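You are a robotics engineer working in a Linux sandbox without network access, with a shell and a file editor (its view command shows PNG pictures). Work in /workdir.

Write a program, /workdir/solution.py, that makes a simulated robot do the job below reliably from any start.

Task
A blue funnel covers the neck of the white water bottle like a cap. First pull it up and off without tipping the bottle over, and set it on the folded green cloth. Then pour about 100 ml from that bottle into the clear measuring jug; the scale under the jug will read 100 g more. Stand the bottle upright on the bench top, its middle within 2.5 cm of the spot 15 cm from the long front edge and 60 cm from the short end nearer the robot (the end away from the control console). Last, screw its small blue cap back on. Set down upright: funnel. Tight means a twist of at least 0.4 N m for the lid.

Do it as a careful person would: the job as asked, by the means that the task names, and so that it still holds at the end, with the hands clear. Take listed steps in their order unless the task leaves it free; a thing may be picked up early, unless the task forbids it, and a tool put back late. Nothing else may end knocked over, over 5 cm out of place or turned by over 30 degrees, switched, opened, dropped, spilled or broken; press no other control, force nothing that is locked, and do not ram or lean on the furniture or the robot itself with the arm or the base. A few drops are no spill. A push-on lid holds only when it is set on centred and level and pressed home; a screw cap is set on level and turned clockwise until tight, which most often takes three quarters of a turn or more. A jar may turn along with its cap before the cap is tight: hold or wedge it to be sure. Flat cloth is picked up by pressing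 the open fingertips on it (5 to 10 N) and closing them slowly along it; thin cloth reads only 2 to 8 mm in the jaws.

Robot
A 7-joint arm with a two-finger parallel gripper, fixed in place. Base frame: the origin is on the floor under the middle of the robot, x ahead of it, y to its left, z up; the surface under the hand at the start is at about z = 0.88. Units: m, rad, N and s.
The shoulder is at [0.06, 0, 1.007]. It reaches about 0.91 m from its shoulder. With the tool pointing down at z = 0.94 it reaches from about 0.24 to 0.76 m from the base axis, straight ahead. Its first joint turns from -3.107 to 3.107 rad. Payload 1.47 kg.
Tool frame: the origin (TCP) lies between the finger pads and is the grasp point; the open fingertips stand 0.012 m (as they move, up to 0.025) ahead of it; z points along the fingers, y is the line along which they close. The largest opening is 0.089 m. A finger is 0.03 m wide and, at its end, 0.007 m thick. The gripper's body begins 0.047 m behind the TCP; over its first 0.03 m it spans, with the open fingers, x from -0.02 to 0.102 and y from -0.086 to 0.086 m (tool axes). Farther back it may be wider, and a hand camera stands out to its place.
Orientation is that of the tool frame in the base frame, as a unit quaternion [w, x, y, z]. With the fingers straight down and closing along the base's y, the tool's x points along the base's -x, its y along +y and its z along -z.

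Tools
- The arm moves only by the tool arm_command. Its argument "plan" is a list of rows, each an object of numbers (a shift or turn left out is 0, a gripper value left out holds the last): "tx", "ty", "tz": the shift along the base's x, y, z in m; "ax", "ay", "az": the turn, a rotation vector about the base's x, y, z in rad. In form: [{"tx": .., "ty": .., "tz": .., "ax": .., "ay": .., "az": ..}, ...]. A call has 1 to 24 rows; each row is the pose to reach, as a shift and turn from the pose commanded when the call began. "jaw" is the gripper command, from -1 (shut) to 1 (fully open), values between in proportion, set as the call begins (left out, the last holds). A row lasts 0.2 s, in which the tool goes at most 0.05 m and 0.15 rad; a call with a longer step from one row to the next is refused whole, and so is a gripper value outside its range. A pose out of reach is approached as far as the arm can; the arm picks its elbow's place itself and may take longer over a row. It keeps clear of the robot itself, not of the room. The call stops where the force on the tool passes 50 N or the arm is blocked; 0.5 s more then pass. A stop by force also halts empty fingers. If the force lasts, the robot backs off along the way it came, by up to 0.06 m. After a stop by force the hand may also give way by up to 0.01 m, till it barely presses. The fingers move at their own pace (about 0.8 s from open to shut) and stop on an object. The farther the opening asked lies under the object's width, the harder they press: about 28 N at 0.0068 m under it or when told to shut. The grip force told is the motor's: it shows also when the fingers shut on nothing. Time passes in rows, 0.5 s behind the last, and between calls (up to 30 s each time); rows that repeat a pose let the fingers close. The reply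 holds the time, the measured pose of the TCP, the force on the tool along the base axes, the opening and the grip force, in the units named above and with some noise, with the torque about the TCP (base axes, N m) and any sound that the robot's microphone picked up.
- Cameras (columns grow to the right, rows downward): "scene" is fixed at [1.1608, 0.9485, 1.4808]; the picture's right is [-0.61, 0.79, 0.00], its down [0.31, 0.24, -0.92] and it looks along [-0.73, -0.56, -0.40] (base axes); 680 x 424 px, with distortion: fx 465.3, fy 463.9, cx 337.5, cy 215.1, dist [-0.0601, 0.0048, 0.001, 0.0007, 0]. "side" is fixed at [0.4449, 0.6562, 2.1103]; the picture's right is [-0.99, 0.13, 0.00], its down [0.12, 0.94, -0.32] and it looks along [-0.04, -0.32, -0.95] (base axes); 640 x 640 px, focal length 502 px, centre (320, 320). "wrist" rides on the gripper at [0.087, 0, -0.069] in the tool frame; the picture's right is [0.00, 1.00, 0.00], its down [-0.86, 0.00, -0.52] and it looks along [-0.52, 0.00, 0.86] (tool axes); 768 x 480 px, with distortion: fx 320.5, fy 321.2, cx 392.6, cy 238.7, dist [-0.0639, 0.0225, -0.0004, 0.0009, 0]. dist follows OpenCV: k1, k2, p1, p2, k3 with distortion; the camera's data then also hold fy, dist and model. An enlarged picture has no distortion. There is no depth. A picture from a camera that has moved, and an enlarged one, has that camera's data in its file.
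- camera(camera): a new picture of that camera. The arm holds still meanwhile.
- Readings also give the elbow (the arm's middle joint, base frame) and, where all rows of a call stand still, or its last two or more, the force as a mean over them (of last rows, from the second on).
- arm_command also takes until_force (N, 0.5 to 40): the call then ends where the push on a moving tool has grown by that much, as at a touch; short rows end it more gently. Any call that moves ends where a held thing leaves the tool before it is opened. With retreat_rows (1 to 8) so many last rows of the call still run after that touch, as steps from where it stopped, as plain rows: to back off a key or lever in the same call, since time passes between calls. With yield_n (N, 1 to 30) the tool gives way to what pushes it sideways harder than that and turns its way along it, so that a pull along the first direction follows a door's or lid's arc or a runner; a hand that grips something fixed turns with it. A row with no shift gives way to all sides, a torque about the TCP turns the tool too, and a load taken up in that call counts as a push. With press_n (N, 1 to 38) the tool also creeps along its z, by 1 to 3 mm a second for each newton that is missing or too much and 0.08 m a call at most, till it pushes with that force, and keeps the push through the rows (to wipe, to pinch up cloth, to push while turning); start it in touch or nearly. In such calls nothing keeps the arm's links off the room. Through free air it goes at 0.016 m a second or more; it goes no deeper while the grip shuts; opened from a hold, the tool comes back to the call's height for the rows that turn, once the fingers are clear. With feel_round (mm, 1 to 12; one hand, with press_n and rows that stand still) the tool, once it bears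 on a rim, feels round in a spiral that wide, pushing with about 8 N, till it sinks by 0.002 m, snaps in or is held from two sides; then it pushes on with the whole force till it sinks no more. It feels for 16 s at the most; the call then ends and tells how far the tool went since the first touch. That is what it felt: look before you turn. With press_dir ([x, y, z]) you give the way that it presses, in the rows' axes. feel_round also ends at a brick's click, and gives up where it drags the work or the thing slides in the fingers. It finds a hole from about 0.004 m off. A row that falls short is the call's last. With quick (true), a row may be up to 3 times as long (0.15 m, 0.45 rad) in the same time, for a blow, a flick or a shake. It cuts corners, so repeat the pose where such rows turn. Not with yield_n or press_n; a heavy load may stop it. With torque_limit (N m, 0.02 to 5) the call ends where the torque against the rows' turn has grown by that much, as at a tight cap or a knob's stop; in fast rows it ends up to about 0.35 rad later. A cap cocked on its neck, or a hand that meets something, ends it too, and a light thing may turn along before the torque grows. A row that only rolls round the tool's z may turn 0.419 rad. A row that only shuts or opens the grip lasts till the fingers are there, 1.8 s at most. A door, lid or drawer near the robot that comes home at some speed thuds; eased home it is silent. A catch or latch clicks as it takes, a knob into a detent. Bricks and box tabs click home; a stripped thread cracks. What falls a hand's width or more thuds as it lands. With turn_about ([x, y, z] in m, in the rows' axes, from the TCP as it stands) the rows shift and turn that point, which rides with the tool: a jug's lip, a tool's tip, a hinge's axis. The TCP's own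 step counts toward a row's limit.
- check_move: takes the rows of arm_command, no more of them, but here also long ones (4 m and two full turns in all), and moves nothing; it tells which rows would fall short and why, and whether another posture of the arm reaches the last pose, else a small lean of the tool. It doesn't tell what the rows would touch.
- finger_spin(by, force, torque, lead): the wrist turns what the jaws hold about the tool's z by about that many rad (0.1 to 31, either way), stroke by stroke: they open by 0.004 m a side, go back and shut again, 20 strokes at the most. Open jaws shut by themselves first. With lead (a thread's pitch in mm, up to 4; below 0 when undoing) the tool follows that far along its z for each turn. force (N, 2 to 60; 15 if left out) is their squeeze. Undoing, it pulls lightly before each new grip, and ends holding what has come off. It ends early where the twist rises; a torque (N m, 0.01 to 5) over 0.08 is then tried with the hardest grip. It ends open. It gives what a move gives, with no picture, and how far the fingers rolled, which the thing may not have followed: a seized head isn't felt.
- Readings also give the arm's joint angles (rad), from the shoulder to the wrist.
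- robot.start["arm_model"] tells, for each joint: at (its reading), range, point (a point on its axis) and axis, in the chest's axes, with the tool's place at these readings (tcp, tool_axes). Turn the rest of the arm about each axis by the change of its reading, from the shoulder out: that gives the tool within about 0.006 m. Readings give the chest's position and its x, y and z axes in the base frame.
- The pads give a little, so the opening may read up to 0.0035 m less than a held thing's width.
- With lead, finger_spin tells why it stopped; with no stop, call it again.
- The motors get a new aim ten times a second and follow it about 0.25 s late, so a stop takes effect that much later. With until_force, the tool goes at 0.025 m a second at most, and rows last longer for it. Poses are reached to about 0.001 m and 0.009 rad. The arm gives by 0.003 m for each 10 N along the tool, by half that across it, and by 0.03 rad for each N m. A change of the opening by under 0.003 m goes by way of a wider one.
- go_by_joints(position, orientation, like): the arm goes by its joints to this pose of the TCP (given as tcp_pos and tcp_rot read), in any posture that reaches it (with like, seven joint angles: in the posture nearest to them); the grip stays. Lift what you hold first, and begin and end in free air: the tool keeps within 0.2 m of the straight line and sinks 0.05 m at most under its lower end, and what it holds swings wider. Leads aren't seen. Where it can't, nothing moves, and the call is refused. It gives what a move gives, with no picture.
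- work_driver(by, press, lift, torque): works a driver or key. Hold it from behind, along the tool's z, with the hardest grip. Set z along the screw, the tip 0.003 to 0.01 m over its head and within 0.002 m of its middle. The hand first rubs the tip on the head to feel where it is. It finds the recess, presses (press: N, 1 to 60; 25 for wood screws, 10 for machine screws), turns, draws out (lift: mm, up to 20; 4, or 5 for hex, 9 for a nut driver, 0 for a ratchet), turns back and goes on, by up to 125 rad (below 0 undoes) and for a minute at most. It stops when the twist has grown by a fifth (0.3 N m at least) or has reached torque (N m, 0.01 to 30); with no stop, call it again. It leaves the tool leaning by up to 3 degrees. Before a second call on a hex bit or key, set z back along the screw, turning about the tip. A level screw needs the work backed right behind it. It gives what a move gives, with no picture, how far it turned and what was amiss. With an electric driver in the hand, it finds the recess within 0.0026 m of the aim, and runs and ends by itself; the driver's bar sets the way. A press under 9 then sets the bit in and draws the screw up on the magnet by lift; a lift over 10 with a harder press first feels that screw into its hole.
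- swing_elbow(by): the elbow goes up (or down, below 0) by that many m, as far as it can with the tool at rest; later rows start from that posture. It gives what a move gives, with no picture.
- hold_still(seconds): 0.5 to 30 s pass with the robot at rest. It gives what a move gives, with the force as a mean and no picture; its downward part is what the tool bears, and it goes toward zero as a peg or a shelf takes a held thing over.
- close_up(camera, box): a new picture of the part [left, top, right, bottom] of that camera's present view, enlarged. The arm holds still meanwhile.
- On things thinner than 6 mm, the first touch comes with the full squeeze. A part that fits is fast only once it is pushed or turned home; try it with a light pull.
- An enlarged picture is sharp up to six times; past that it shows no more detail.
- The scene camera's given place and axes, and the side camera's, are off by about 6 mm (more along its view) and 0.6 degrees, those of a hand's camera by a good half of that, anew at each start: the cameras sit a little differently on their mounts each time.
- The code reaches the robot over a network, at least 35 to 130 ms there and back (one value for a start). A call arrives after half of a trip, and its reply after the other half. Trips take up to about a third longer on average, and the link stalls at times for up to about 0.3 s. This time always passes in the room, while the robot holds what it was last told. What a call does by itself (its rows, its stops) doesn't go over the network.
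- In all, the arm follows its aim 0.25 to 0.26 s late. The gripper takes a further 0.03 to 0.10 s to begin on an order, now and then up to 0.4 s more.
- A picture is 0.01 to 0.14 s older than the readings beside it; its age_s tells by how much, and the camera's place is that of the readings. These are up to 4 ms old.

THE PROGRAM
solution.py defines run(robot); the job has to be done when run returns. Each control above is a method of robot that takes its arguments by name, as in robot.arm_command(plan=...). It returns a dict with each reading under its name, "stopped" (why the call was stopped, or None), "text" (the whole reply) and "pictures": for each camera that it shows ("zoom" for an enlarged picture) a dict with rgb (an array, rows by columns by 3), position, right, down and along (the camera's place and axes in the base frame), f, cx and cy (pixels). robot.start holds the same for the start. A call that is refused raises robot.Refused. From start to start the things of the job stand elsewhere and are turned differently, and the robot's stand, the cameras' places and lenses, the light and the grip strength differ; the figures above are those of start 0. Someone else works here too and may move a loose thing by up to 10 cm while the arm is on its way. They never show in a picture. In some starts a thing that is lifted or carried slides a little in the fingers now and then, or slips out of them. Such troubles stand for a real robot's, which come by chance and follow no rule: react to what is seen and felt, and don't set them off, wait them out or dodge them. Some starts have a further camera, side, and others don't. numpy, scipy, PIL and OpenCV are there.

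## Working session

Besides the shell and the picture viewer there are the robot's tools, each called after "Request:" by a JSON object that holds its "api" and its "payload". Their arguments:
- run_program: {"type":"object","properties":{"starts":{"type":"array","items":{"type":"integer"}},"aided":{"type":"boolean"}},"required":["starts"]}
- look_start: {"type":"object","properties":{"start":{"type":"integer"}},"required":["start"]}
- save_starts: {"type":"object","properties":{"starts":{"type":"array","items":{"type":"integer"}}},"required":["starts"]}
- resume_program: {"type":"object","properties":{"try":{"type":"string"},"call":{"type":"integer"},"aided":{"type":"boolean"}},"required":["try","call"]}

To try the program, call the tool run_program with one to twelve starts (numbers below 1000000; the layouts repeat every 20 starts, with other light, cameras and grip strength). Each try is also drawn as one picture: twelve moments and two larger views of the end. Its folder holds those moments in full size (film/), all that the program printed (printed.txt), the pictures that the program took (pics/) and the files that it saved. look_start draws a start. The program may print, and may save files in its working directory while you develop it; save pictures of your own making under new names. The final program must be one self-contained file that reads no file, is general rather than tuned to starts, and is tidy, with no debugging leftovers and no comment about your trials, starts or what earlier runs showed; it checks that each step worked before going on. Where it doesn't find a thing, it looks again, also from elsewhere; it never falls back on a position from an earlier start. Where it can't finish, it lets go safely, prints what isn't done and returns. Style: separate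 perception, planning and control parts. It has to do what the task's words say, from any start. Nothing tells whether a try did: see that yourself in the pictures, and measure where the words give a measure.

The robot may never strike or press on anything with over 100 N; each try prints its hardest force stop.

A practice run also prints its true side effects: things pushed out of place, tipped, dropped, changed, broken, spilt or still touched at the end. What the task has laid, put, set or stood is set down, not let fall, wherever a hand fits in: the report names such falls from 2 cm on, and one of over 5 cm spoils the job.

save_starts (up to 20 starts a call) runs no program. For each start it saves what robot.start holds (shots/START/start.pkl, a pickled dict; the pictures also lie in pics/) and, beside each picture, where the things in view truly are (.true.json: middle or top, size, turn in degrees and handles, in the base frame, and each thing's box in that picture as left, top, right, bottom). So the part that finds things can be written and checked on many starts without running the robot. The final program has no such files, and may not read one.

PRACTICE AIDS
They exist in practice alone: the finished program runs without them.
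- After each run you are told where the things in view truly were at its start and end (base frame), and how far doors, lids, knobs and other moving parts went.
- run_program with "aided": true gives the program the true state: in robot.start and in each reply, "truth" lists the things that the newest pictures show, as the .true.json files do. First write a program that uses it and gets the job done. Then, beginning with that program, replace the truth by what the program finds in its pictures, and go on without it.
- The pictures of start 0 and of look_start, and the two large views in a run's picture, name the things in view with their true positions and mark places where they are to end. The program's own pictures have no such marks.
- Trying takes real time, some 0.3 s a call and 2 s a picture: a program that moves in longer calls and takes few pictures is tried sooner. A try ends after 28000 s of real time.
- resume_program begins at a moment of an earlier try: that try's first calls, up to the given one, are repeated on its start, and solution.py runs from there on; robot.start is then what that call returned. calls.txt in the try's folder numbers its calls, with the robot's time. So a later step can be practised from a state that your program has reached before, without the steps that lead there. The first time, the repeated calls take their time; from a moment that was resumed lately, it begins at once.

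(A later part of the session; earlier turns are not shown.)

Request:
{"api": "run_program", "payload": {"starts": [4720,3001,3002,3003,3004,3005,3006,3007,3008,3009,3010,3011]}}

```text
start 4720: the program ran to its end; ended at 367 s after 232 calls; force stops 0; side effects: none; picture: runs/035_start4720/film.png
truly, at the start (base frame, m): funnel middle [0.509, 0.173, 1.069], turned 104.0 degrees; folded cleaning cloth middle [0.484, 0.742, 0.89], turned 101.0 degrees; rinse water bottle middle [0.511, 0.163, 0.974], turned 104.0 degrees; measuring jug middle [0.538, -0.115, 0.97], turned -90.0 degrees; bench top top [0.6, 0.6, 0.88], turned -90.0 degrees
truly, at the end (base frame, m): funnel middle [0.482, 0.748, 0.963], turned 90.0 degrees; folded cleaning cloth middle [0.484, 0.742, 0.89], turned 101.0 degrees; rinse water bottle middle [0.526, 0.246, 0.974], turned 83.0 degrees; measuring jug middle [0.538, -0.115, 0.97], turned -90.0 degrees; bench top top [0.6, 0.6, 0.88], turned -90.0 degrees; lid middle [0.526, 0.246, 1.064], turned -115.0 degrees; kitchen scale middle [0.52, -0.1, 0.889], turned -90.0 degrees; kitchen scale tare button middle [0.434, -0.155, 0.899], slid to -0.0 (shut 0.0, open 0.002)
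truly, parts that move: kitchen scale tare button slides from 0 (shut) to 2 (open) mm: -0 at the start, -0 to -0 on the way, -0 at the end; seal test button slides from 0 (shut) to 4 (open) mm: -0 at the start, -0 to -0 on the way, -0 at the end; pressure plate slides from 0 (shut) to 52 (open) mm: 0 at the start, 0 to 0 on the way, 0 at the end; sealing screw turns from 0 (shut) to 1980 (open) degrees: 0 at the start, 0 to 0 on the way, 0 at the end; sealing pad slides from 0 (shut) to 4 (open) mm: -0 at the start, -0 to -0 on the way, -0 at the end; right press button slides from 0 (shut) to 4 (open) mm: -0 at the start, -0 to -0 on the way, -0 at the end
The jug has gained 102 g.
Done.

start 3001: the program ran to its end; ended at 364 s after 234 calls; force stops 0; side effects: none; picture: runs/035_start3001/film.png
truly, at the start (base frame, m): funnel middle [0.475, 0.268, 1.069], turned -52.0 degrees; folded cleaning cloth middle [0.476, 0.76, 0.89], turned 76.0 degrees; rinse water bottle middle [0.469, 0.276, 0.974], turned -52.0 degrees; measuring jug middle [0.488, -0.115, 0.97], turned -90.0 degrees; bench top top [0.55, 0.6, 0.88], turned -90.0 degrees
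truly, at the end (base frame, m): funnel middle [0.474, 0.745, 0.963], turned -80.0 degrees; folded cleaning cloth middle [0.476, 0.76, 0.89], turned 76.0 degrees; rinse water bottle middle [0.484, 0.238, 0.974], turned -81.0 degrees; measuring jug middle [0.488, -0.115, 0.97], turned -90.0 degrees; bench top top [0.55, 0.6, 0.88], turned -90.0 degrees; lid middle [0.484, 0.238, 1.064], turned -116.0 degrees; kitchen scale middle [0.47, -0.1, 0.889], turned -90.0 degrees; kitchen scale tare button middle [0.384, -0.155, 0.899], slid to -0.0 (shut 0.0, open 0.002)
truly, parts that move: seal test button slides from 0 (shut) to 4 (open) mm: -0 at the start, -0 to -0 on the way, -0 at the end; pressure plate slides from 0 (shut) to 52 (open) mm: 0 at the start, 0 to 0 on the way, 0 at the end; sealing screw turns from 0 (shut) to 1980 (open) degrees: 0 at the start, 0 to 0 on the way, 0 at the end; sealing pad slides from 0 (shut) to 4 (open) mm: -0 at the start, -0 to -0 on the way, -0 at the end; kitchen scale tare button slides from 0 (shut) to 2 (open) mm: -0 at the start, -0 to -0 on the way, -0 at the end
The jug has gained 102 g.
Done.

start 3002: the program ran to its end; ended at 364 s after 226 calls; force stops 0; side effects: none; picture: runs/035_start3002/film.png
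truly, at the start (base frame, m): funnel middle [0.54, 0.227, 1.069], turned 29.0 degrees; folded cleaning cloth middle [0.104, 0.607, 0.89], turned -136.0 degrees; rinse water bottle middle [0.532, 0.222, 0.974], turned 29.0 degrees; measuring jug middle [0.744, 0.017, 0.97], turned -45.0 degrees; bench top top [0.283, 0.566, 0.88], turned -45.0 degrees; lid middle [0.36, 0.318, 0.888], turned -45.0 degrees
truly, at the end (base frame, m): funnel middle [0.113, 0.607, 0.963], turned 29.0 degrees; folded cleaning cloth middle [0.104, 0.607, 0.89], turned -136.0 degrees; rinse water bottle middle [0.488, 0.261, 0.974], turned 11.0 degrees; measuring jug middle [0.744, 0.017, 0.97], turned -45.0 degrees; bench top top [0.283, 0.566, 0.88], turned -45.0 degrees; lid middle [0.488, 0.261, 1.064], turned -69.0 degrees
truly, parts that move: kitchen scale tare button slides from 0 (shut) to 2 (open) mm: -0 at the start, -0 to -0 on the way, -0 at the end; seal test button slides from 0 (shut) to 4 (open) mm: -0 at the start, -0 to -0 on the way, -0 at the end; pressure plate slides from 0 (shut) to 52 (open) mm: 0 at the start, 0 to 0 on the way, 0 at the end; sealing screw turns from 0 (shut) to 1980 (open) degrees: 0 at the start, 0 to 0 on the way, 0 at the end; sealing pad slides from 0 (shut) to 4 (open) mm: -0 at the start, -0 to -0 on the way, -0 at the end; right press button slides from 0 (shut) to 4 (open) mm: -0 at the start, -0 to -0 on the way, -0 at the end
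The jug has gained 104 g.
Done.

start 3003: the program ran to its end; ended at 479 s after 301 calls; force stops 0; side effects: none; picture: runs/035_start3003/film.png
truly, at the start (base frame, m): funnel middle [0.529, 0.175, 1.069], turned -15.0 degrees; folded cleaning cloth middle [0.184, 0.665, 0.89], turned 161.0 degrees; rinse water bottle middle [0.52, 0.178, 0.974], turned -15.0 degrees; measuring jug middle [0.674, 0.017, 0.97], turned -45.0 degrees; bench top top [0.212, 0.566, 0.88], turned -45.0 degrees; lid middle [0.29, 0.318, 0.888], turned -45.0 degrees
truly, at the end (base frame, m): funnel middle [0.194, 0.668, 0.963], turned 43.0 degrees; folded cleaning cloth middle [0.184, 0.665, 0.89], turned 161.0 degrees; rinse water bottle middle [0.423, 0.261, 0.974], turned -10.0 degrees; measuring jug middle [0.674, 0.017, 0.97], turned -45.0 degrees; bench top top [0.212, 0.566, 0.88], turned -45.0 degrees; lid middle [0.423, 0.261, 1.064], turned -63.0 degrees
truly, parts that move: kitchen scale tare button slides from 0 (shut) to 2 (open) mm: -0 at the start, -0 to -0 on the way, -0 at the end; seal test button slides from 0 (shut) to 4 (open) mm: -0 at the start, -0 to -0 on the way, -0 at the end; pressure plate slides from 0 (shut) to 52 (open) mm: 0 at the start, 0 to 0 on the way, 0 at the end; sealing pad slides from 0 (shut) to 4 (open) mm: -0 at the start, -0 to -0 on the way, -0 at the end; sealing screw turns from 0 (shut) to 1980 (open) degrees: 0 at the start, 0 to 0 on the way, 0 at the end
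Trouble as I tried to pour the water: a move did not arrive (stopped in row 7: the held thing left the tool; the commanded pose is now the measured one)
Trouble as I tried to pour the water: a move did not arrive (stopped in row 7: the held thing left the tool; the commanded pose is now the measured one)
The jug has gained 96 g.
Done.

start 3004: the program ran to its end; ended at 476 s after 277 calls; force stops 0; side effects: none; picture: runs/035_start3004/film.png
truly, at the start (base frame, m): funnel middle [0.416, 0.004, 1.069], turned 175.0 degrees; folded cleaning cloth middle [0.591, 0.467, 0.89], turned -100.0 degrees; rinse water bottle middle [0.426, 0.003, 0.974], turned 175.0 degrees; measuring jug middle [0.438, -0.315, 0.97], turned -90.0 degrees; bench top top [0.5, 0.4, 0.88], turned -90.0 degrees; lid middle [0.38, 0.17, 0.888], turned -90.0 degrees
truly, at the end (base frame, m): funnel middle [0.59, 0.457, 0.963], turned -84.0 degrees; folded cleaning cloth middle [0.591, 0.467, 0.89], turned -100.0 degrees; rinse water bottle middle [0.431, 0.044, 0.974], turned 148.0 degrees; measuring jug middle [0.438, -0.315, 0.97], turned -90.0 degrees; bench top top [0.5, 0.4, 0.88], turned -90.0 degrees; lid middle [0.431, 0.044, 1.064], turned -115.0 degrees
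truly, parts that move: seal test button slides from 0 (shut) to 4 (open) mm: -0 at the start, -0 to -0 on the way, -0 at the end; pressure plate slides from 0 (shut) to 52 (open) mm: 0 at the start, 0 to 0 on the way, 0 at the end; sealing pad slides from 0 (shut) to 4 (open) mm: -0 at the start, -0 to -0 on the way, -0 at the end; sealing screw turns from 0 (shut) to 1980 (open) degrees: 0 at the start, 0 to 0 on the way, 0 at the end; kitchen scale tare button slides from 0 (shut) to 2 (open) mm: -0 at the start, -0 to -0 on the way, -0 at the end
The jug has gained 103 g.
Trouble as I tried to set the cap on: the cap has slid in the fingers
Done.

start 3005: the program ran to its end; ended at 386 s after 233 calls; force stops 0; side effects: none; picture: runs/035_start3005/film.png
truly, at the start (base frame, m): funnel middle [0.502, 0.037, 1.069], turned 40.0 degrees; folded cleaning cloth middle [0.557, 0.499, 0.89], turned -95.0 degrees; rinse water bottle middle [0.494, 0.031, 0.974], turned 40.0 degrees; measuring jug middle [0.488, -0.365, 0.97], turned -90.0 degrees; bench top top [0.55, 0.35, 0.88], turned -90.0 degrees; lid middle [0.43, 0.12, 0.888], turned -90.0 degrees
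truly, at the end (base frame, m): funnel middle [0.555, 0.506, 0.963], turned 82.0 degrees; folded cleaning cloth middle [0.557, 0.499, 0.89], turned -95.0 degrees; rinse water bottle middle [0.48, -0.009, 0.974], turned 32.0 degrees; measuring jug middle [0.488, -0.365, 0.97], turned -90.0 degrees; bench top top [0.55, 0.35, 0.88], turned -90.0 degrees; lid middle [0.48, -0.009, 1.064], turned -98.0 degrees
truly, parts that move: seal test button slides from 0 (shut) to 4 (open) mm: -0 at the start, -0 to -0 on the way, -0 at the end; pressure plate slides from 0 (shut) to 52 (open) mm: 0 at the start, 0 to 0 on the way, 0 at the end; sealing screw turns from 0 (shut) to 1980 (open) degrees: 0 at the start, 0 to 0 on the way, 0 at the end; right press button slides from 0 (shut) to 4 (open) mm: -0 at the start, -0 to -0 on the way, -0 at the end; kitchen scale tare button slides from 0 (shut) to 2 (open) mm: -0 at the start, -0 to -0 on the way, -0 at the end
The jug has gained 99 g.
Done.

start 3006: the program ran to its end; ended at 361 s after 226 calls; force stops 0; side effects: none; picture: runs/035_start3006/film.png
truly, at the start (base frame, m): funnel middle [0.511, 0.024, 1.069], turned 47.0 degrees; folded cleaning cloth middle [0.468, 0.674, 0.89], turned 139.0 degrees; rinse water bottle middle [0.504, 0.017, 0.974], turned 47.0 degrees; measuring jug middle [0.538, -0.165, 0.97], turned -90.0 degrees; bench top top [0.6, 0.55, 0.88], turned -90.0 degrees
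truly, at the end (base frame, m): funnel middle [0.466, 0.682, 0.963], turned 103.0 degrees; folded cleaning cloth middle [0.468, 0.674, 0.89], turned 139.0 degrees; rinse water bottle middle [0.532, 0.195, 0.974], turned 41.0 degrees; measuring jug middle [0.538, -0.165, 0.97], turned -90.0 degrees; bench top top [0.6, 0.55, 0.88], turned -90.0 degrees; lid middle [0.532, 0.195, 1.064], turned -121.0 degrees; kitchen scale middle [0.52, -0.15, 0.889], turned -90.0 degrees; kitchen scale tare button middle [0.434, -0.205, 0.899], slid to -0.0 (shut 0.0, open 0.002)
truly, parts that move: kitchen scale tare button slides from 0 (shut) to 2 (open) mm: -0 at the start, -0 to -0 on the way, -0 at the end; seal test button slides from 0 (shut) to 4 (open) mm: -0 at the start, -0 to -0 on the way, -0 at the end; pressure plate slides from 0 (shut) to 52 (open) mm: 0 at the start, 0 to 0 on the way, 0 at the end; sealing screw turns from 0 (shut) to 1980 (open) degrees: 0 at the start, 0 to 0 on the way, 0 at the end
The jug has gained 102 g.
Done.

start 3007: the program ran to its end; ended at 415 s after 272 calls; force stops 0; side effects: none; picture: runs/035_start3007/film.png
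truly, at the start (base frame, m): funnel middle [0.422, 0.325, 1.069], turned 123.0 degrees; folded cleaning cloth middle [0.152, 0.658, 0.89], turned 9.0 degrees; rinse water bottle middle [0.428, 0.316, 0.974], turned 123.0 degrees; measuring jug middle [0.674, 0.088, 0.97], turned -45.0 degrees; bench top top [0.212, 0.636, 0.88], turned -45.0 degrees
truly, at the end (base frame, m): funnel middle [0.144, 0.659, 0.963], turned 161.0 degrees; folded cleaning cloth middle [0.152, 0.658, 0.89], turned 9.0 degrees; rinse water bottle middle [0.416, 0.334, 0.974], turned 95.0 degrees; measuring jug middle [0.674, 0.088, 0.97], turned -45.0 degrees; bench top top [0.212, 0.636, 0.88], turned -45.0 degrees; lid middle [0.416, 0.334, 1.064], turned -79.0 degrees
truly, parts that move: kitchen scale tare button slides from 0 (shut) to 2 (open) mm: -0 at the start, -0 to -0 on the way, -0 at the end; seal test button slides from 0 (shut) to 4 (open) mm: -0 at the start, -0 to -0 on the way, -0 at the end; pressure plate slides from 0 (shut) to 52 (open) mm: 0 at the start, 0 to 0 on the way, 0 at the end; sealing pad slides from 0 (shut) to 4 (open) mm: -0 at the start, -0 to -0 on the way, -0 at the end; sealing screw turns from 0 (shut) to 1980 (open) degrees: 0 at the start, 0 to 0 on the way, 0 at the end
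Trouble as I tried to pour the water: the bottle has slid down in the fingers
The jug has gained 97 g.
Done.

start 3008: the program ran to its end; ended at 371 s after 237 calls; force stops 0; side effects: none; picture: runs/035_start3008/film.png
truly, at the start (base frame, m): funnel middle [0.461, 0.235, 1.069], turned -13.0 degrees; folded cleaning cloth middle [0.509, 0.646, 0.89], turned 117.0 degrees; rinse water bottle middle [0.451, 0.237, 0.974], turned -13.0 degrees; measuring jug middle [0.488, -0.165, 0.97], turned -90.0 degrees; bench top top [0.55, 0.55, 0.88], turned -90.0 degrees
truly, at the end (base frame, m): funnel middle [0.522, 0.641, 0.963], turned -11.0 degrees; folded cleaning cloth middle [0.509, 0.646, 0.89], turned 117.0 degrees; rinse water bottle middle [0.48, 0.194, 0.974], turned -47.0 degrees; measuring jug middle [0.488, -0.165, 0.97], turned -90.0 degrees; bench top top [0.55, 0.55, 0.88], turned -90.0 degrees; lid middle [0.48, 0.194, 1.064], turned -131.0 degrees; kitchen scale middle [0.47, -0.15, 0.889], turned -90.0 degrees; kitchen scale tare button middle [0.384, -0.205, 0.899], slid to -0.0 (shut 0.0, open 0.002)
truly, parts that move: seal test button slides from 0 (shut) to 4 (open) mm: -0 at the start, -0 to -0 on the way, -0 at the end; kitchen scale tare button slides from 0 (shut) to 2 (open) mm: -0 at the start, -0 to -0 on the way, -0 at the end
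The jug has gained 101 g.
Done.

start 3009: the program ran to its end; ended at 418 s after 257 calls; force stops 0; side effects: none; picture: runs/035_start3009/film.png
truly, at the start (base frame, m): funnel middle [0.405, 0.168, 1.069], turned 130.0 degrees; folded cleaning cloth middle [0.163, 0.602, 0.89], turned -50.0 degrees; rinse water bottle middle [0.411, 0.16, 0.974], turned 130.0 degrees; measuring jug middle [0.674, -0.054, 0.97], turned -45.0 degrees; bench top top [0.212, 0.495, 0.88], turned -45.0 degrees; lid middle [0.29, 0.248, 0.888], turned -45.0 degrees
truly, at the end (base frame, m): funnel middle [0.151, 0.605, 0.963], turned 150.0 degrees; folded cleaning cloth middle [0.163, 0.602, 0.89], turned -50.0 degrees; rinse water bottle middle [0.418, 0.192, 0.974], turned 108.0 degrees; measuring jug middle [0.674, -0.054, 0.97], turned -45.0 degrees; bench top top [0.212, 0.495, 0.88], turned -45.0 degrees; lid middle [0.418, 0.192, 1.064], turned -75.0 degrees
truly, parts that move: seal test button slides from 0 (shut) to 4 (open) mm: -0 at the start, -0 to -0 on the way, -0 at the end; pressure plate slides from 0 (shut) to 52 (open) mm: 0 at the start, 0 to 0 on the way, 0 at the end; sealing pad slides from 0 (shut) to 4 (open) mm: -0 at the start, -0 to -0 on the way, -0 at the end; sealing screw turns from 0 (shut) to 1980 (open) degrees: 0 at the start, 0 to 0 on the way, 0 at the end; kitchen scale tare button slides from 0 (shut) to 2 (open) mm: -0 at the start, -0 to -0 on the way, -0 at the end
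The jug has gained 98 g.
Trouble as I tried to set the cap on: the cap has slid in the fingers
Done.

start 3010: the program ran to its end; ended at 365 s after 229 calls; force stops 0; side effects: none; picture: runs/035_start3010/film.png
truly, at the start (base frame, m): funnel middle [0.454, 0.033, 1.069], turned -84.0 degrees; folded cleaning cloth middle [0.414, 0.629, 0.89], turned 166.0 degrees; rinse water bottle middle [0.453, 0.043, 0.974], turned -84.0 degrees; measuring jug middle [0.488, -0.165, 0.97], turned -90.0 degrees; bench top top [0.55, 0.55, 0.88], turned -90.0 degrees; lid middle [0.43, 0.32, 0.888], turned -90.0 degrees
truly, at the end (base frame, m): funnel middle [0.423, 0.622, 0.963], turned -30.0 degrees; folded cleaning cloth middle [0.414, 0.629, 0.89], turned 166.0 degrees; rinse water bottle middle [0.482, 0.192, 0.974], turned -95.0 degrees; measuring jug middle [0.488, -0.165, 0.97], turned -90.0 degrees; bench top top [0.55, 0.55, 0.88], turned -90.0 degrees; lid middle [0.482, 0.192, 1.064], turned -119.0 degrees; kitchen scale middle [0.47, -0.15, 0.889], turned -90.0 degrees; kitchen scale tare button middle [0.384, -0.205, 0.899], slid to -0.0 (shut 0.0, open 0.002)
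truly, parts that move: kitchen scale tare button slides from 0 (shut) to 2 (open) mm: -0 at the start, -0 to -0 on the way, -0 at the end
The jug has gained 100 g.
Done.

start 3011: the program ran to its end; ended at 366 s after 233 calls; force stops 0; side effects: none; picture: runs/035_start3011/film.png
truly, at the start (base frame, m): funnel middle [0.425, 0.226, 1.069], turned 34.0 degrees; folded cleaning cloth middle [0.027, 0.697, 0.89], turned 59.0 degrees; rinse water bottle middle [0.417, 0.221, 0.974], turned 34.0 degrees; measuring jug middle [0.603, 0.087, 0.97], turned -45.0 degrees; bench top top [0.141, 0.636, 0.88], turned -45.0 degrees; kitchen scale middle [0.58, 0.085, 0.889], turned -45.0 degrees; kitchen scale tare button middle [0.558, -0.015, 0.899], slid to -0.0 (shut 0.0, open 0.002)
truly, at the end (base frame, m): funnel middle [0.028, 0.703, 0.963], turned 102.0 degrees; folded cleaning cloth middle [0.027, 0.697, 0.89], turned 59.0 degrees; rinse water bottle middle [0.35, 0.336, 0.974], turned 7.0 degrees; measuring jug middle [0.603, 0.087, 0.97], turned -45.0 degrees; bench top top [0.141, 0.636, 0.88], turned -45.0 degrees; lid middle [0.35, 0.336, 1.064], turned -88.0 degrees
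truly, parts that move: kitchen scale tare button slides from 0 (shut) to 2 (open) mm: -0 at the start, -0 to -0 on the way, -0 at the end; seal test button slides from 0 (shut) to 4 (open) mm: -0 at the start, -0 to -0 on the way, -0 at the end; pressure plate slides from 0 (shut) to 52 (open) mm: 0 at the start, 0 to 0 on the way, 0 at the end; sealing pad slides from 0 (shut) to 4 (open) mm: -0 at the start, -0 to -0 on the way, -0 at the end; sealing screw turns from 0 (shut) to 1980 (open) degrees: 0 at the start, 0 to 0 on the way, 0 at the end; right press button slides from 0 (shut) to 4 (open) mm: -0 at the start, -0 to -0 on the way, -0 at the end
The jug has gained 99 g.
Done.
```

View /workdir/runs/035_start3003/film.png

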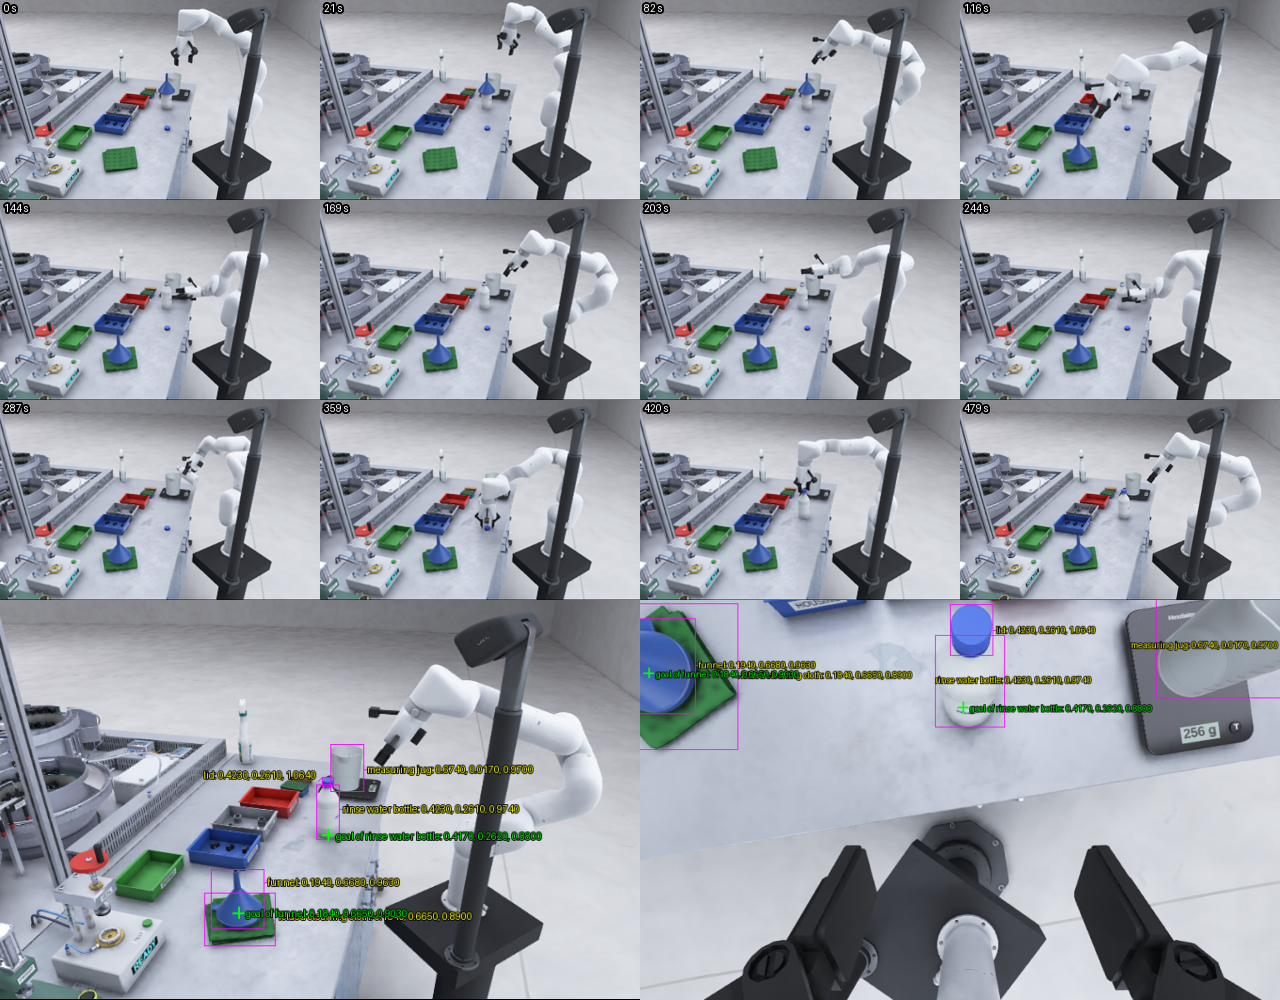

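```bash
cd /workdir; sed -n 58,160p runs/035_start3003/calls.txt | awk '{printf "%s:%s:%s  ",$1,$2,$4} END{print ""}'; ls runs/035_start3003/pics | grep wrist.png | tr '\n' ' '; grep -l "left the tool" runs/*/printed.txt runs/*/log.txt 2>/dev/null
```

```text
58:136.4:check_move  59:136.5:camera  60:138.2:arm_command  61:138.3:camera  62:143.8:arm_command  63:145.2:arm_command  64:145.3:camera  65:149.8:arm_command  66:151.4:arm_command  67:152.5:hold_still  68:152.6:camera  69:154.0:arm_command  70:154.1:camera  71:156.4:arm_command  72:158.4:arm_command  73:159.8:arm_command  74:159.9:check_move  75:161.3:arm_command  76:162.4:arm_command  77:165.5:go_by_joints  78:166.6:hold_still  79:166.7:camera  80:166.9:close_up  81:168.5:go_by_joints  82:169.6:hold_still  83:169.7:camera  84:181.0:go_by_joints  85:182.1:hold_still  86:182.2:check_move  87:182.2:camera  88:183.8:arm_command  89:183.9:camera  90:189.6:arm_command  91:191.0:arm_command  92:191.0:camera  93:195.7:arm_command  94:197.2:arm_command  95:198.3:hold_still  96:198.4:camera  97:200.2:arm_command  98:200.3:camera  99:202.9:arm_command  100:204.9:arm_command  101:206.2:arm_command  102:206.3:check_move  103:207.7:arm_command  104:208.9:arm_command  105:212.2:go_by_joints  106:213.3:hold_still  107:213.4:camera  108:213.6:close_up  109:215.3:go_by_joints  110:216.4:hold_still  111:216.4:camera  112:228.9:go_by_joints  113:230.0:hold_still  114:230.1:check_move  115:230.2:camera  116:232.1:arm_command  117:232.2:camera  118:237.8:arm_command  119:239.2:arm_command  120:239.3:camera  121:243.8:arm_command  122:245.4:arm_command  123:246.5:hold_still  124:246.6:camera  125:248.1:arm_command  126:248.2:camera  127:250.6:arm_command  128:250.7:camera  129:251.6:check_move  130:253.6:arm_command  131:253.7:camera  132:258.2:arm_command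  133:270.8:hold_still  134:270.9:camera  135:271.4:close_up  136:272.5:hold_still  137:273.4:arm_command  138:273.5:close_up  139:274.6:hold_still  140:275.4:arm_command  141:275.5:close_up  142:276.6:hold_still  143:277.4:arm_command  144:277.5:close_up  145:278.6:hold_still  146:279.4:arm_command  147:279.5:close_up  148:280.6:hold_still  149:281.4:arm_command  150:281.5:close_up  151:282.6:hold_still  152:283.4:arm_command  153:283.5:close_up  154:284.6:hold_still  155:285.4:arm_command  156:285.5:close_up  157:286.6:hold_still  158:287.4:arm_command  159:287.5:close_up  160:288.6:hold_still  
000_wrist.png 003_wrist.png 007_wrist.png 010_wrist.png 014_wrist.png 018_wrist.png 021_wrist.png 025_wrist.png 028_wrist.png 033_wrist.png 036_wrist.png 038_wrist.png 048_wrist.png 055_wrist.png 061_wrist.png 066_wrist.png 071_wrist.png 073_wrist.png 077_wrist.png 082_wrist.png 084_wrist.png 094_wrist.png 099_wrist.png 104_wrist.png 106_wrist.png 110_wrist.png 114_wrist.png 116_wrist.png 126_wrist.png 131_wrist.png 136_wrist.png 138_wrist.png 141_wrist.png 146_wrist.png 148_wrist.png 150_wrist.png 153_wrist.png 157_wrist.png 222_wrist.png 228_wrist.png 231_wrist.png 236_wrist.png 246_wrist.png 335_wrist.png runs/025_start109/printed.txt
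runs/035_start3003/printed.txt
runs/022_start3/log.txt
runs/025_start102/log.txt
runs/025_start109/log.txt
runs/026_start108/log.txt
runs/026_start118/log.txt
```

```bash
cd /workdir; python3 - <<'E'
from PIL import Image, ImageDraw
d='runs/035_start3003/'
fs=['pics/014_wrist.png','pics/082_wrist.png','pics/084_wrist.png','pics/114_wrist.png','pics/116_wrist.png','film/06_203s.png','pics/146_wrist.png','pics/148_wrist.png','pics/335_wrist.png']
M=Image.new('RGB',(1920,1200))
for i,f in enumerate(fs):
    im=Image.open(d+f).convert('RGB').resize((640,400))
    ImageDraw.Draw(im).text((4,14),f,fill=(255,0,0))
    M.paste(im,(640*(i%3),400*(i//3)))
M.save('v/m3003.png')
E
grep -n -B6 -A8 "left the tool" runs/026_start108/log.txt | cut -c1-230 | head -60
```

```text
355- 219 arm_c 6  323.8  [0.4865, 0.1867, 1.0933] F [-2.11, -4.7, 40.43] T [-0.11, 0.2, 0.04] lean [0.5 0.2] w 0.0179 q [ 0.3 -0.   0.1  1.7  0.   1.4 -2.6] 
356- 220 arm_c 6  325.6  [0.4864, 0.1863, 1.093] F [0.6, -1.85, 44.39] T [-0.01, 0.02, -0.08] lean [0.  0.3] w 0.0184 q [ 0.3 -0.   0.1  1.7  0.   1.5 -2.6] 
357- 221 arm_c 6  327.3  [0.4863, 0.1866, 1.0929] F [0.47, -1.55, 45.57] T [-0.05, 0.11, -0.01] lean [ 0.1 -0.5] w 0.0189 q [ 0.3 -0.   0.1  1.7 -0.   1.5 -2.6] 
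358- 222 arm_c 6  329.1  [0.4867, 0.1864, 1.0928] F [-1.27, -1.51, 47.17] T [-0.03, 0.07, 0.02] lean [-0.1  0.2] w 0.0194 q [ 0.3 -0.   0.1  1.7  0.   1.5 -2.6] 
359- 223 arm_c 6  330.9  [0.4863, 0.1862, 1.0928] F [0.59, -0.7, 46.73] T [-0.02, 0.05, -0.01] lean [0.  0.2] w 0.0194 q [ 0.3 -0.   0.1  1.7  0.   1.5 -2.6] 
360- 224 arm_c 16 {'torque_limit': 0.45} 336.7  [0.4858, 0.1862, 1.0925] F [-0.5, -0.6, 45.5] T [0.05, 0.03, 0.42] lean [-0.1  0.1] w 0.0194 q [ 0.3 -0.   0.1  1.7  0.   1.5 -2. ] 
361: 225 arm_c 6  338.3 stopped in row 6: the held thing left the tool;  [0.4864, 0.1905, 1.0968] F [-0.11, 0.17, 0.73] T [0.0, 0.01, -0.02] lean [-0.5 -0.2] w 0.0132 q [ 0.3 -0.   0.1  1.7  0.   1.5 -2. ] {'stopped in row 6': 'th
362- 226 arm_c 3  339.5  [0.486, 0.1903, 1.1139] F [-0.29, -0.37, 0.07] T [-0.02, -0.01, -0.01] lean [0.2 0.2] w 0.0132 q [ 0.3 -0.   0.1  1.7  0.   1.5 -2. ] 
363- 227 arm_c 3 {'jaw': 0.1910112359550562} 341.0  [0.486, 0.1903, 1.1139] F [-0.26, 0.05, -0.08] T [-0.03, 0.01, 0.02] lean [0.2 0.2] w 0.0532 q [ 0.3 -0.   0.1  1.7  0.   1.5 -2. ] 
364-== enter
365- 228 check every row is in reach
366- 229 arm_c 5  342.7  [0.486, 0.1901, 1.1822] F [-0.45, 0.06, 0.67] T [0.01, 0.02, -0.01] lean [0.1 0.1] w 0.0532 q [ 0.3  0.   0.1  1.4 -0.   1.7 -2. ] 
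367- 230 go_by 0  346.4  [0.4864, 0.1912, 1.1822] F [-0.1, -0.1, -0.1] T [-0.03, -0.01, 0.01] lean [-0.1 -0.2] w 0.0532 q [ 0.3  0.   0.1  1.4 -0.   1.7  0.5] 
368- 231 hold_ 0 {'seconds': 0.5} 347.4  [0.4863, 0.1911, 1.1824] F [0.32, 0.02, -0.02] T [-0.03, 0.03, 0.0] lean [-0.1 -0.2] w 0.0532 q [ 0.3  0.   0.1  1.4 -0.   1.7  0.5] 
369- 232 check every row is in reach
--
387- 247 arm_c 6  372.3  [0.4863, 0.1867, 1.0936] F [-1.59, -4.42, 40.52] T [-0.13, 0.1, 0.09] lean [ 0.1 -0.1] w 0.0173 q [ 0.3 -0.   0.1  1.7  0.   1.5 -2.6] 
388- 248 arm_c 6  374.0  [0.4863, 0.1864, 1.0934] F [-1.03, -3.24, 44.69] T [-0.08, 0.05, -0.09] lean [-0.1  0.2] w 0.0178 q [ 0.3 -0.   0.1  1.7  0.   1.5 -2.6] 
389- 249 arm_c 6  375.8  [0.4862, 0.1862, 1.0933] F [-0.12, -1.91, 45.32] T [-0.06, 0.09, -0.04] lean [0.  0.3] w 0.0178 q [ 0.3 -0.   0.1  1.7  0.   1.5 -2.6] 
390- 250 arm_c 6  377.6  [0.486, 0.1864, 1.0932] F [0.05, -1.6, 46.79] T [-0.06, 0.12, 0.01] lean [ 0.2 -0.2] w 0.0186 q [ 0.3 -0.   0.1  1.7 -0.   1.5 -2.6] 
391- 251 arm_c 6  379.4  [0.4859, 0.1862, 1.0932] F [1.31, -0.11, 46.57] T [0.0, 0.0, 0.04] lean [ 0.1 -0. ] w 0.0186 q [ 0.3 -0.   0.1  1.7  0.   1.5 -2.6] 
392- 252 arm_c 16 {'torque_limit': 0.45} 384.7  [0.4863, 0.1861, 1.0924] F [1.9, 0.1, 45.3] T [-0.01, -0.01, 0.41] lean [-0.2  0.1] w 0.0195 q [ 0.3 -0.   0.1  1.7  0.   1.5 -2. ] 
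393: 253 arm_c 6  386.3 stopped in row 6: the held thing left the tool;  [0.4858, 0.1909, 1.0971] F [0.3, -0.09, 1.37] T [0.01, -0.01, -0.01] lean [-0.3 -0. ] w 0.0134 q [ 0.3 -0.   0.1  1.7  0.   1.5 -2. ] {'stopped in row 6': 't
394- 254 arm_c 3  387.5  [0.4854, 0.1909, 1.114] F [-0.34, -0.12, 0.15] T [0.02, 0.02, 0.02] lean [-0.1  0. ] w 0.0134 q [ 0.3 -0.   0.1  1.7  0.   1.5 -2. ] 
395- 255 arm_c 3 {'jaw': 0.1910112359550562} 389.1  [0.4854, 0.1909, 1.1139] F [-0.06, -0.18, 0.14] T [0.03, 0.01, -0.01] lean [-0.1  0. ] w 0.053 q [ 0.3 -0.   0.1  1.7  0.   1.5 -2. ] 
396-== enter
397- 256 check every row is in reach
398- 257 arm_c 5  390.7  [0.4843, 0.1911, 1.1825] F [-0.43, -0.26, 0.61] T [0.02, 0.02, 0.01] lean [-0.1  0. ] w 0.053 q [ 0.3  0.   0.1  1.4 -0.   1.7 -2. ] 
399- 258 go_by 0  394.4  [0.4862, 0.1908, 1.1821] F [-0.1, 0.8, -0.8] T [0.0, 0.0, -0.02] lean [0.  0.1] w 0.053 q [ 0.4  0.   0.1  1.4 -0.   1.7  0.5] 
400- 259 hold_ 0 {'seconds': 0.5} 395.5  [0.4862, 0.1908, 1.182] F [0.05, 0.03, -0.14] T [0.01, 0.01, 0.0] lean [ 0. -0.] w 0.053 q [ 0.4  0.   0.1  1.4 -0.   1.7  0.5] 
401- 260 check every row is in reach
```

View /workdir/v/m3003.png

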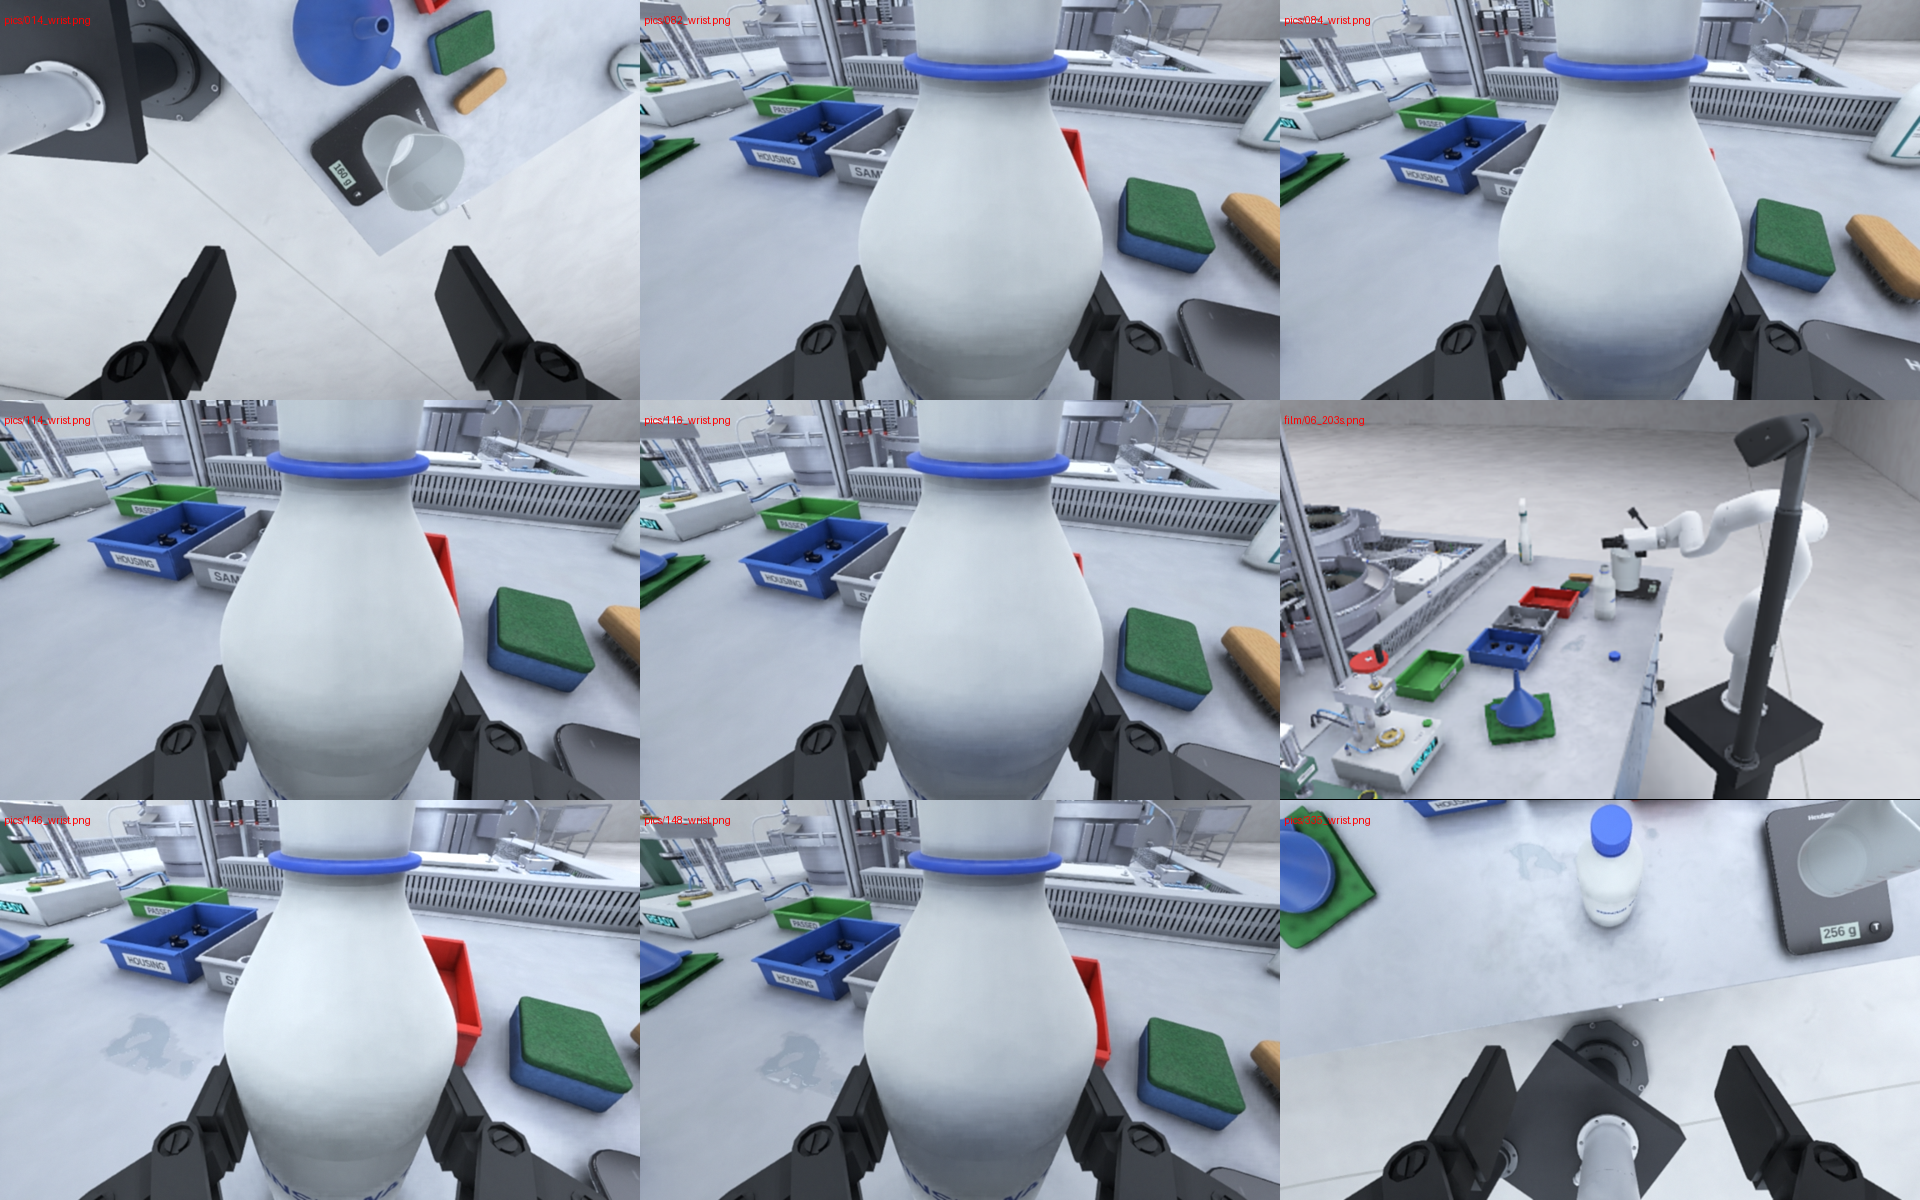

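```bash
cd /workdir; cp solution.py dev/final_035.py; cat > solution.py <<'E'
def show(r, robot):
    print(r['clock'], r['tcp_pos'], r['ft_force'], r['gripper_width'], r['grip_force'], r['stopped'])
def run(robot):
    print(robot.start['text'])
    r = robot.camera(camera='scene')
    for t in r.get('truth', []):
        if t['name'] in ('rinse water bottle',):
            print(t)
    robot.close_up(camera='scene', box=[280, 130, 440, 260])
E
```

```text
(no output)
```

Request:
{"api": "resume_program", "payload": {"try": "035_start3003", "call": 99, "aided": true}}

```text
start 3003: the program ran to its end; ended at 205 s after 2 calls; force stops 0; side effects: spilled 7 ml or g; something was spilt; picture: runs/036_start3003/film.png
truly, at the start (base frame, m): funnel middle [0.529, 0.175, 1.069], turned -15.0 degrees; folded cleaning cloth middle [0.184, 0.665, 0.89], turned 161.0 degrees; rinse water bottle middle [0.52, 0.178, 0.974], turned -15.0 degrees; measuring jug middle [0.674, 0.017, 0.97], turned -45.0 degrees; bench top top [0.212, 0.566, 0.88], turned -45.0 degrees; lid middle [0.29, 0.318, 0.888], turned -45.0 degrees
truly, at the end (base frame, m): funnel middle [0.194, 0.668, 0.963], turned 43.0 degrees; folded cleaning cloth middle [0.184, 0.665, 0.89], turned 161.0 degrees; rinse water bottle middle [0.53, 0.19, 0.974], turned -17.0 degrees; measuring jug middle [0.674, 0.017, 0.97], turned -45.0 degrees; bench top top [0.212, 0.566, 0.88], turned -45.0 degrees; kitchen scale middle [0.651, 0.014, 0.889], turned -45.0 degrees; sponge middle [0.742, 0.205, 0.896]; scrap tray middle [0.679, 0.34, 0.902], turned -45.0 degrees; valve body middle [0.576, 0.421, 0.895], turned -28.0 degrees; lid middle [0.29, 0.318, 0.888], turned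 -45.0 degrees; kitchen scale tare button middle [0.629, -0.085, 0.899], slid to -0.0 (shut 0.0, open 0.002); nail brush middle [0.806, 0.142, 0.897], turned 50.0 degrees; valve body middle [0.534, 0.463, 0.894], turned -45.0 degrees; sample tray middle [0.587, 0.474, 0.902], turned -45.0 degrees; valve body middle [0.636, 0.481, 0.895], turned 6.0 degrees; valve body middle [0.594, 0.523, 0.895], turned -11.0 degrees
truly, parts that move: kitchen scale tare button slides from 0 (shut) to 2 (open) mm: -0 at the start, -0 to -0 on the way, -0 at the end; seal test button slides from 0 (shut) to 4 (open) mm: -0 at the start, -0 to -0 on the way, -0 at the end; pressure plate slides from 0 (shut) to 52 (open) mm: 0 at the start, 0 to 0 on the way, 0 at the end; sealing pad slides from 0 (shut) to 4 (open) mm: -0 at the start, -0 to -0 on the way, -0 at the end; sealing screw turns from 0 (shut) to 1980 (open) degrees: 0 at the start, 0 to 0 on the way, 0 at the end
clock: 204.6
tcp_pos: [0.5158, 0.1704, 1.1467]
tcp_rot: [-0.348, 0.633, 0.381, 0.578]
ft_force: [0.8, 0.1, 0.0]
mean force: [0.3, 0.12, 0.39]
torque: [0.0, 0.01, 0.02]
gripper_width: 0.0
grip_force: 22.8
joint angles: [0.255, -0.374, -0.253, 2.423, 1.66, 1.042, -2.086]
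elbow: [0.0066, -0.0278, 1.2984]
joints allow a turn about the tool's z of: [5.061, -0.873]
chest position: [0.0, -0.0002, 1.0069]
chest axes: [[1.0, 0.0, 0.0], [0.0, 1.0, 0.0], [0.0, 0.0, 1.0]]
stopped in row 7: the held thing left the tool; the commanded pose is now the measured one
{'name': 'rinse water bottle', 'centre': [0.53, 0.19, 0.974], 'size': [0.072, 0.072, 0.188], 'yaw': -17.0, 'tilt': 0, 'foot_top_z': [0.88, 1.068]}
```

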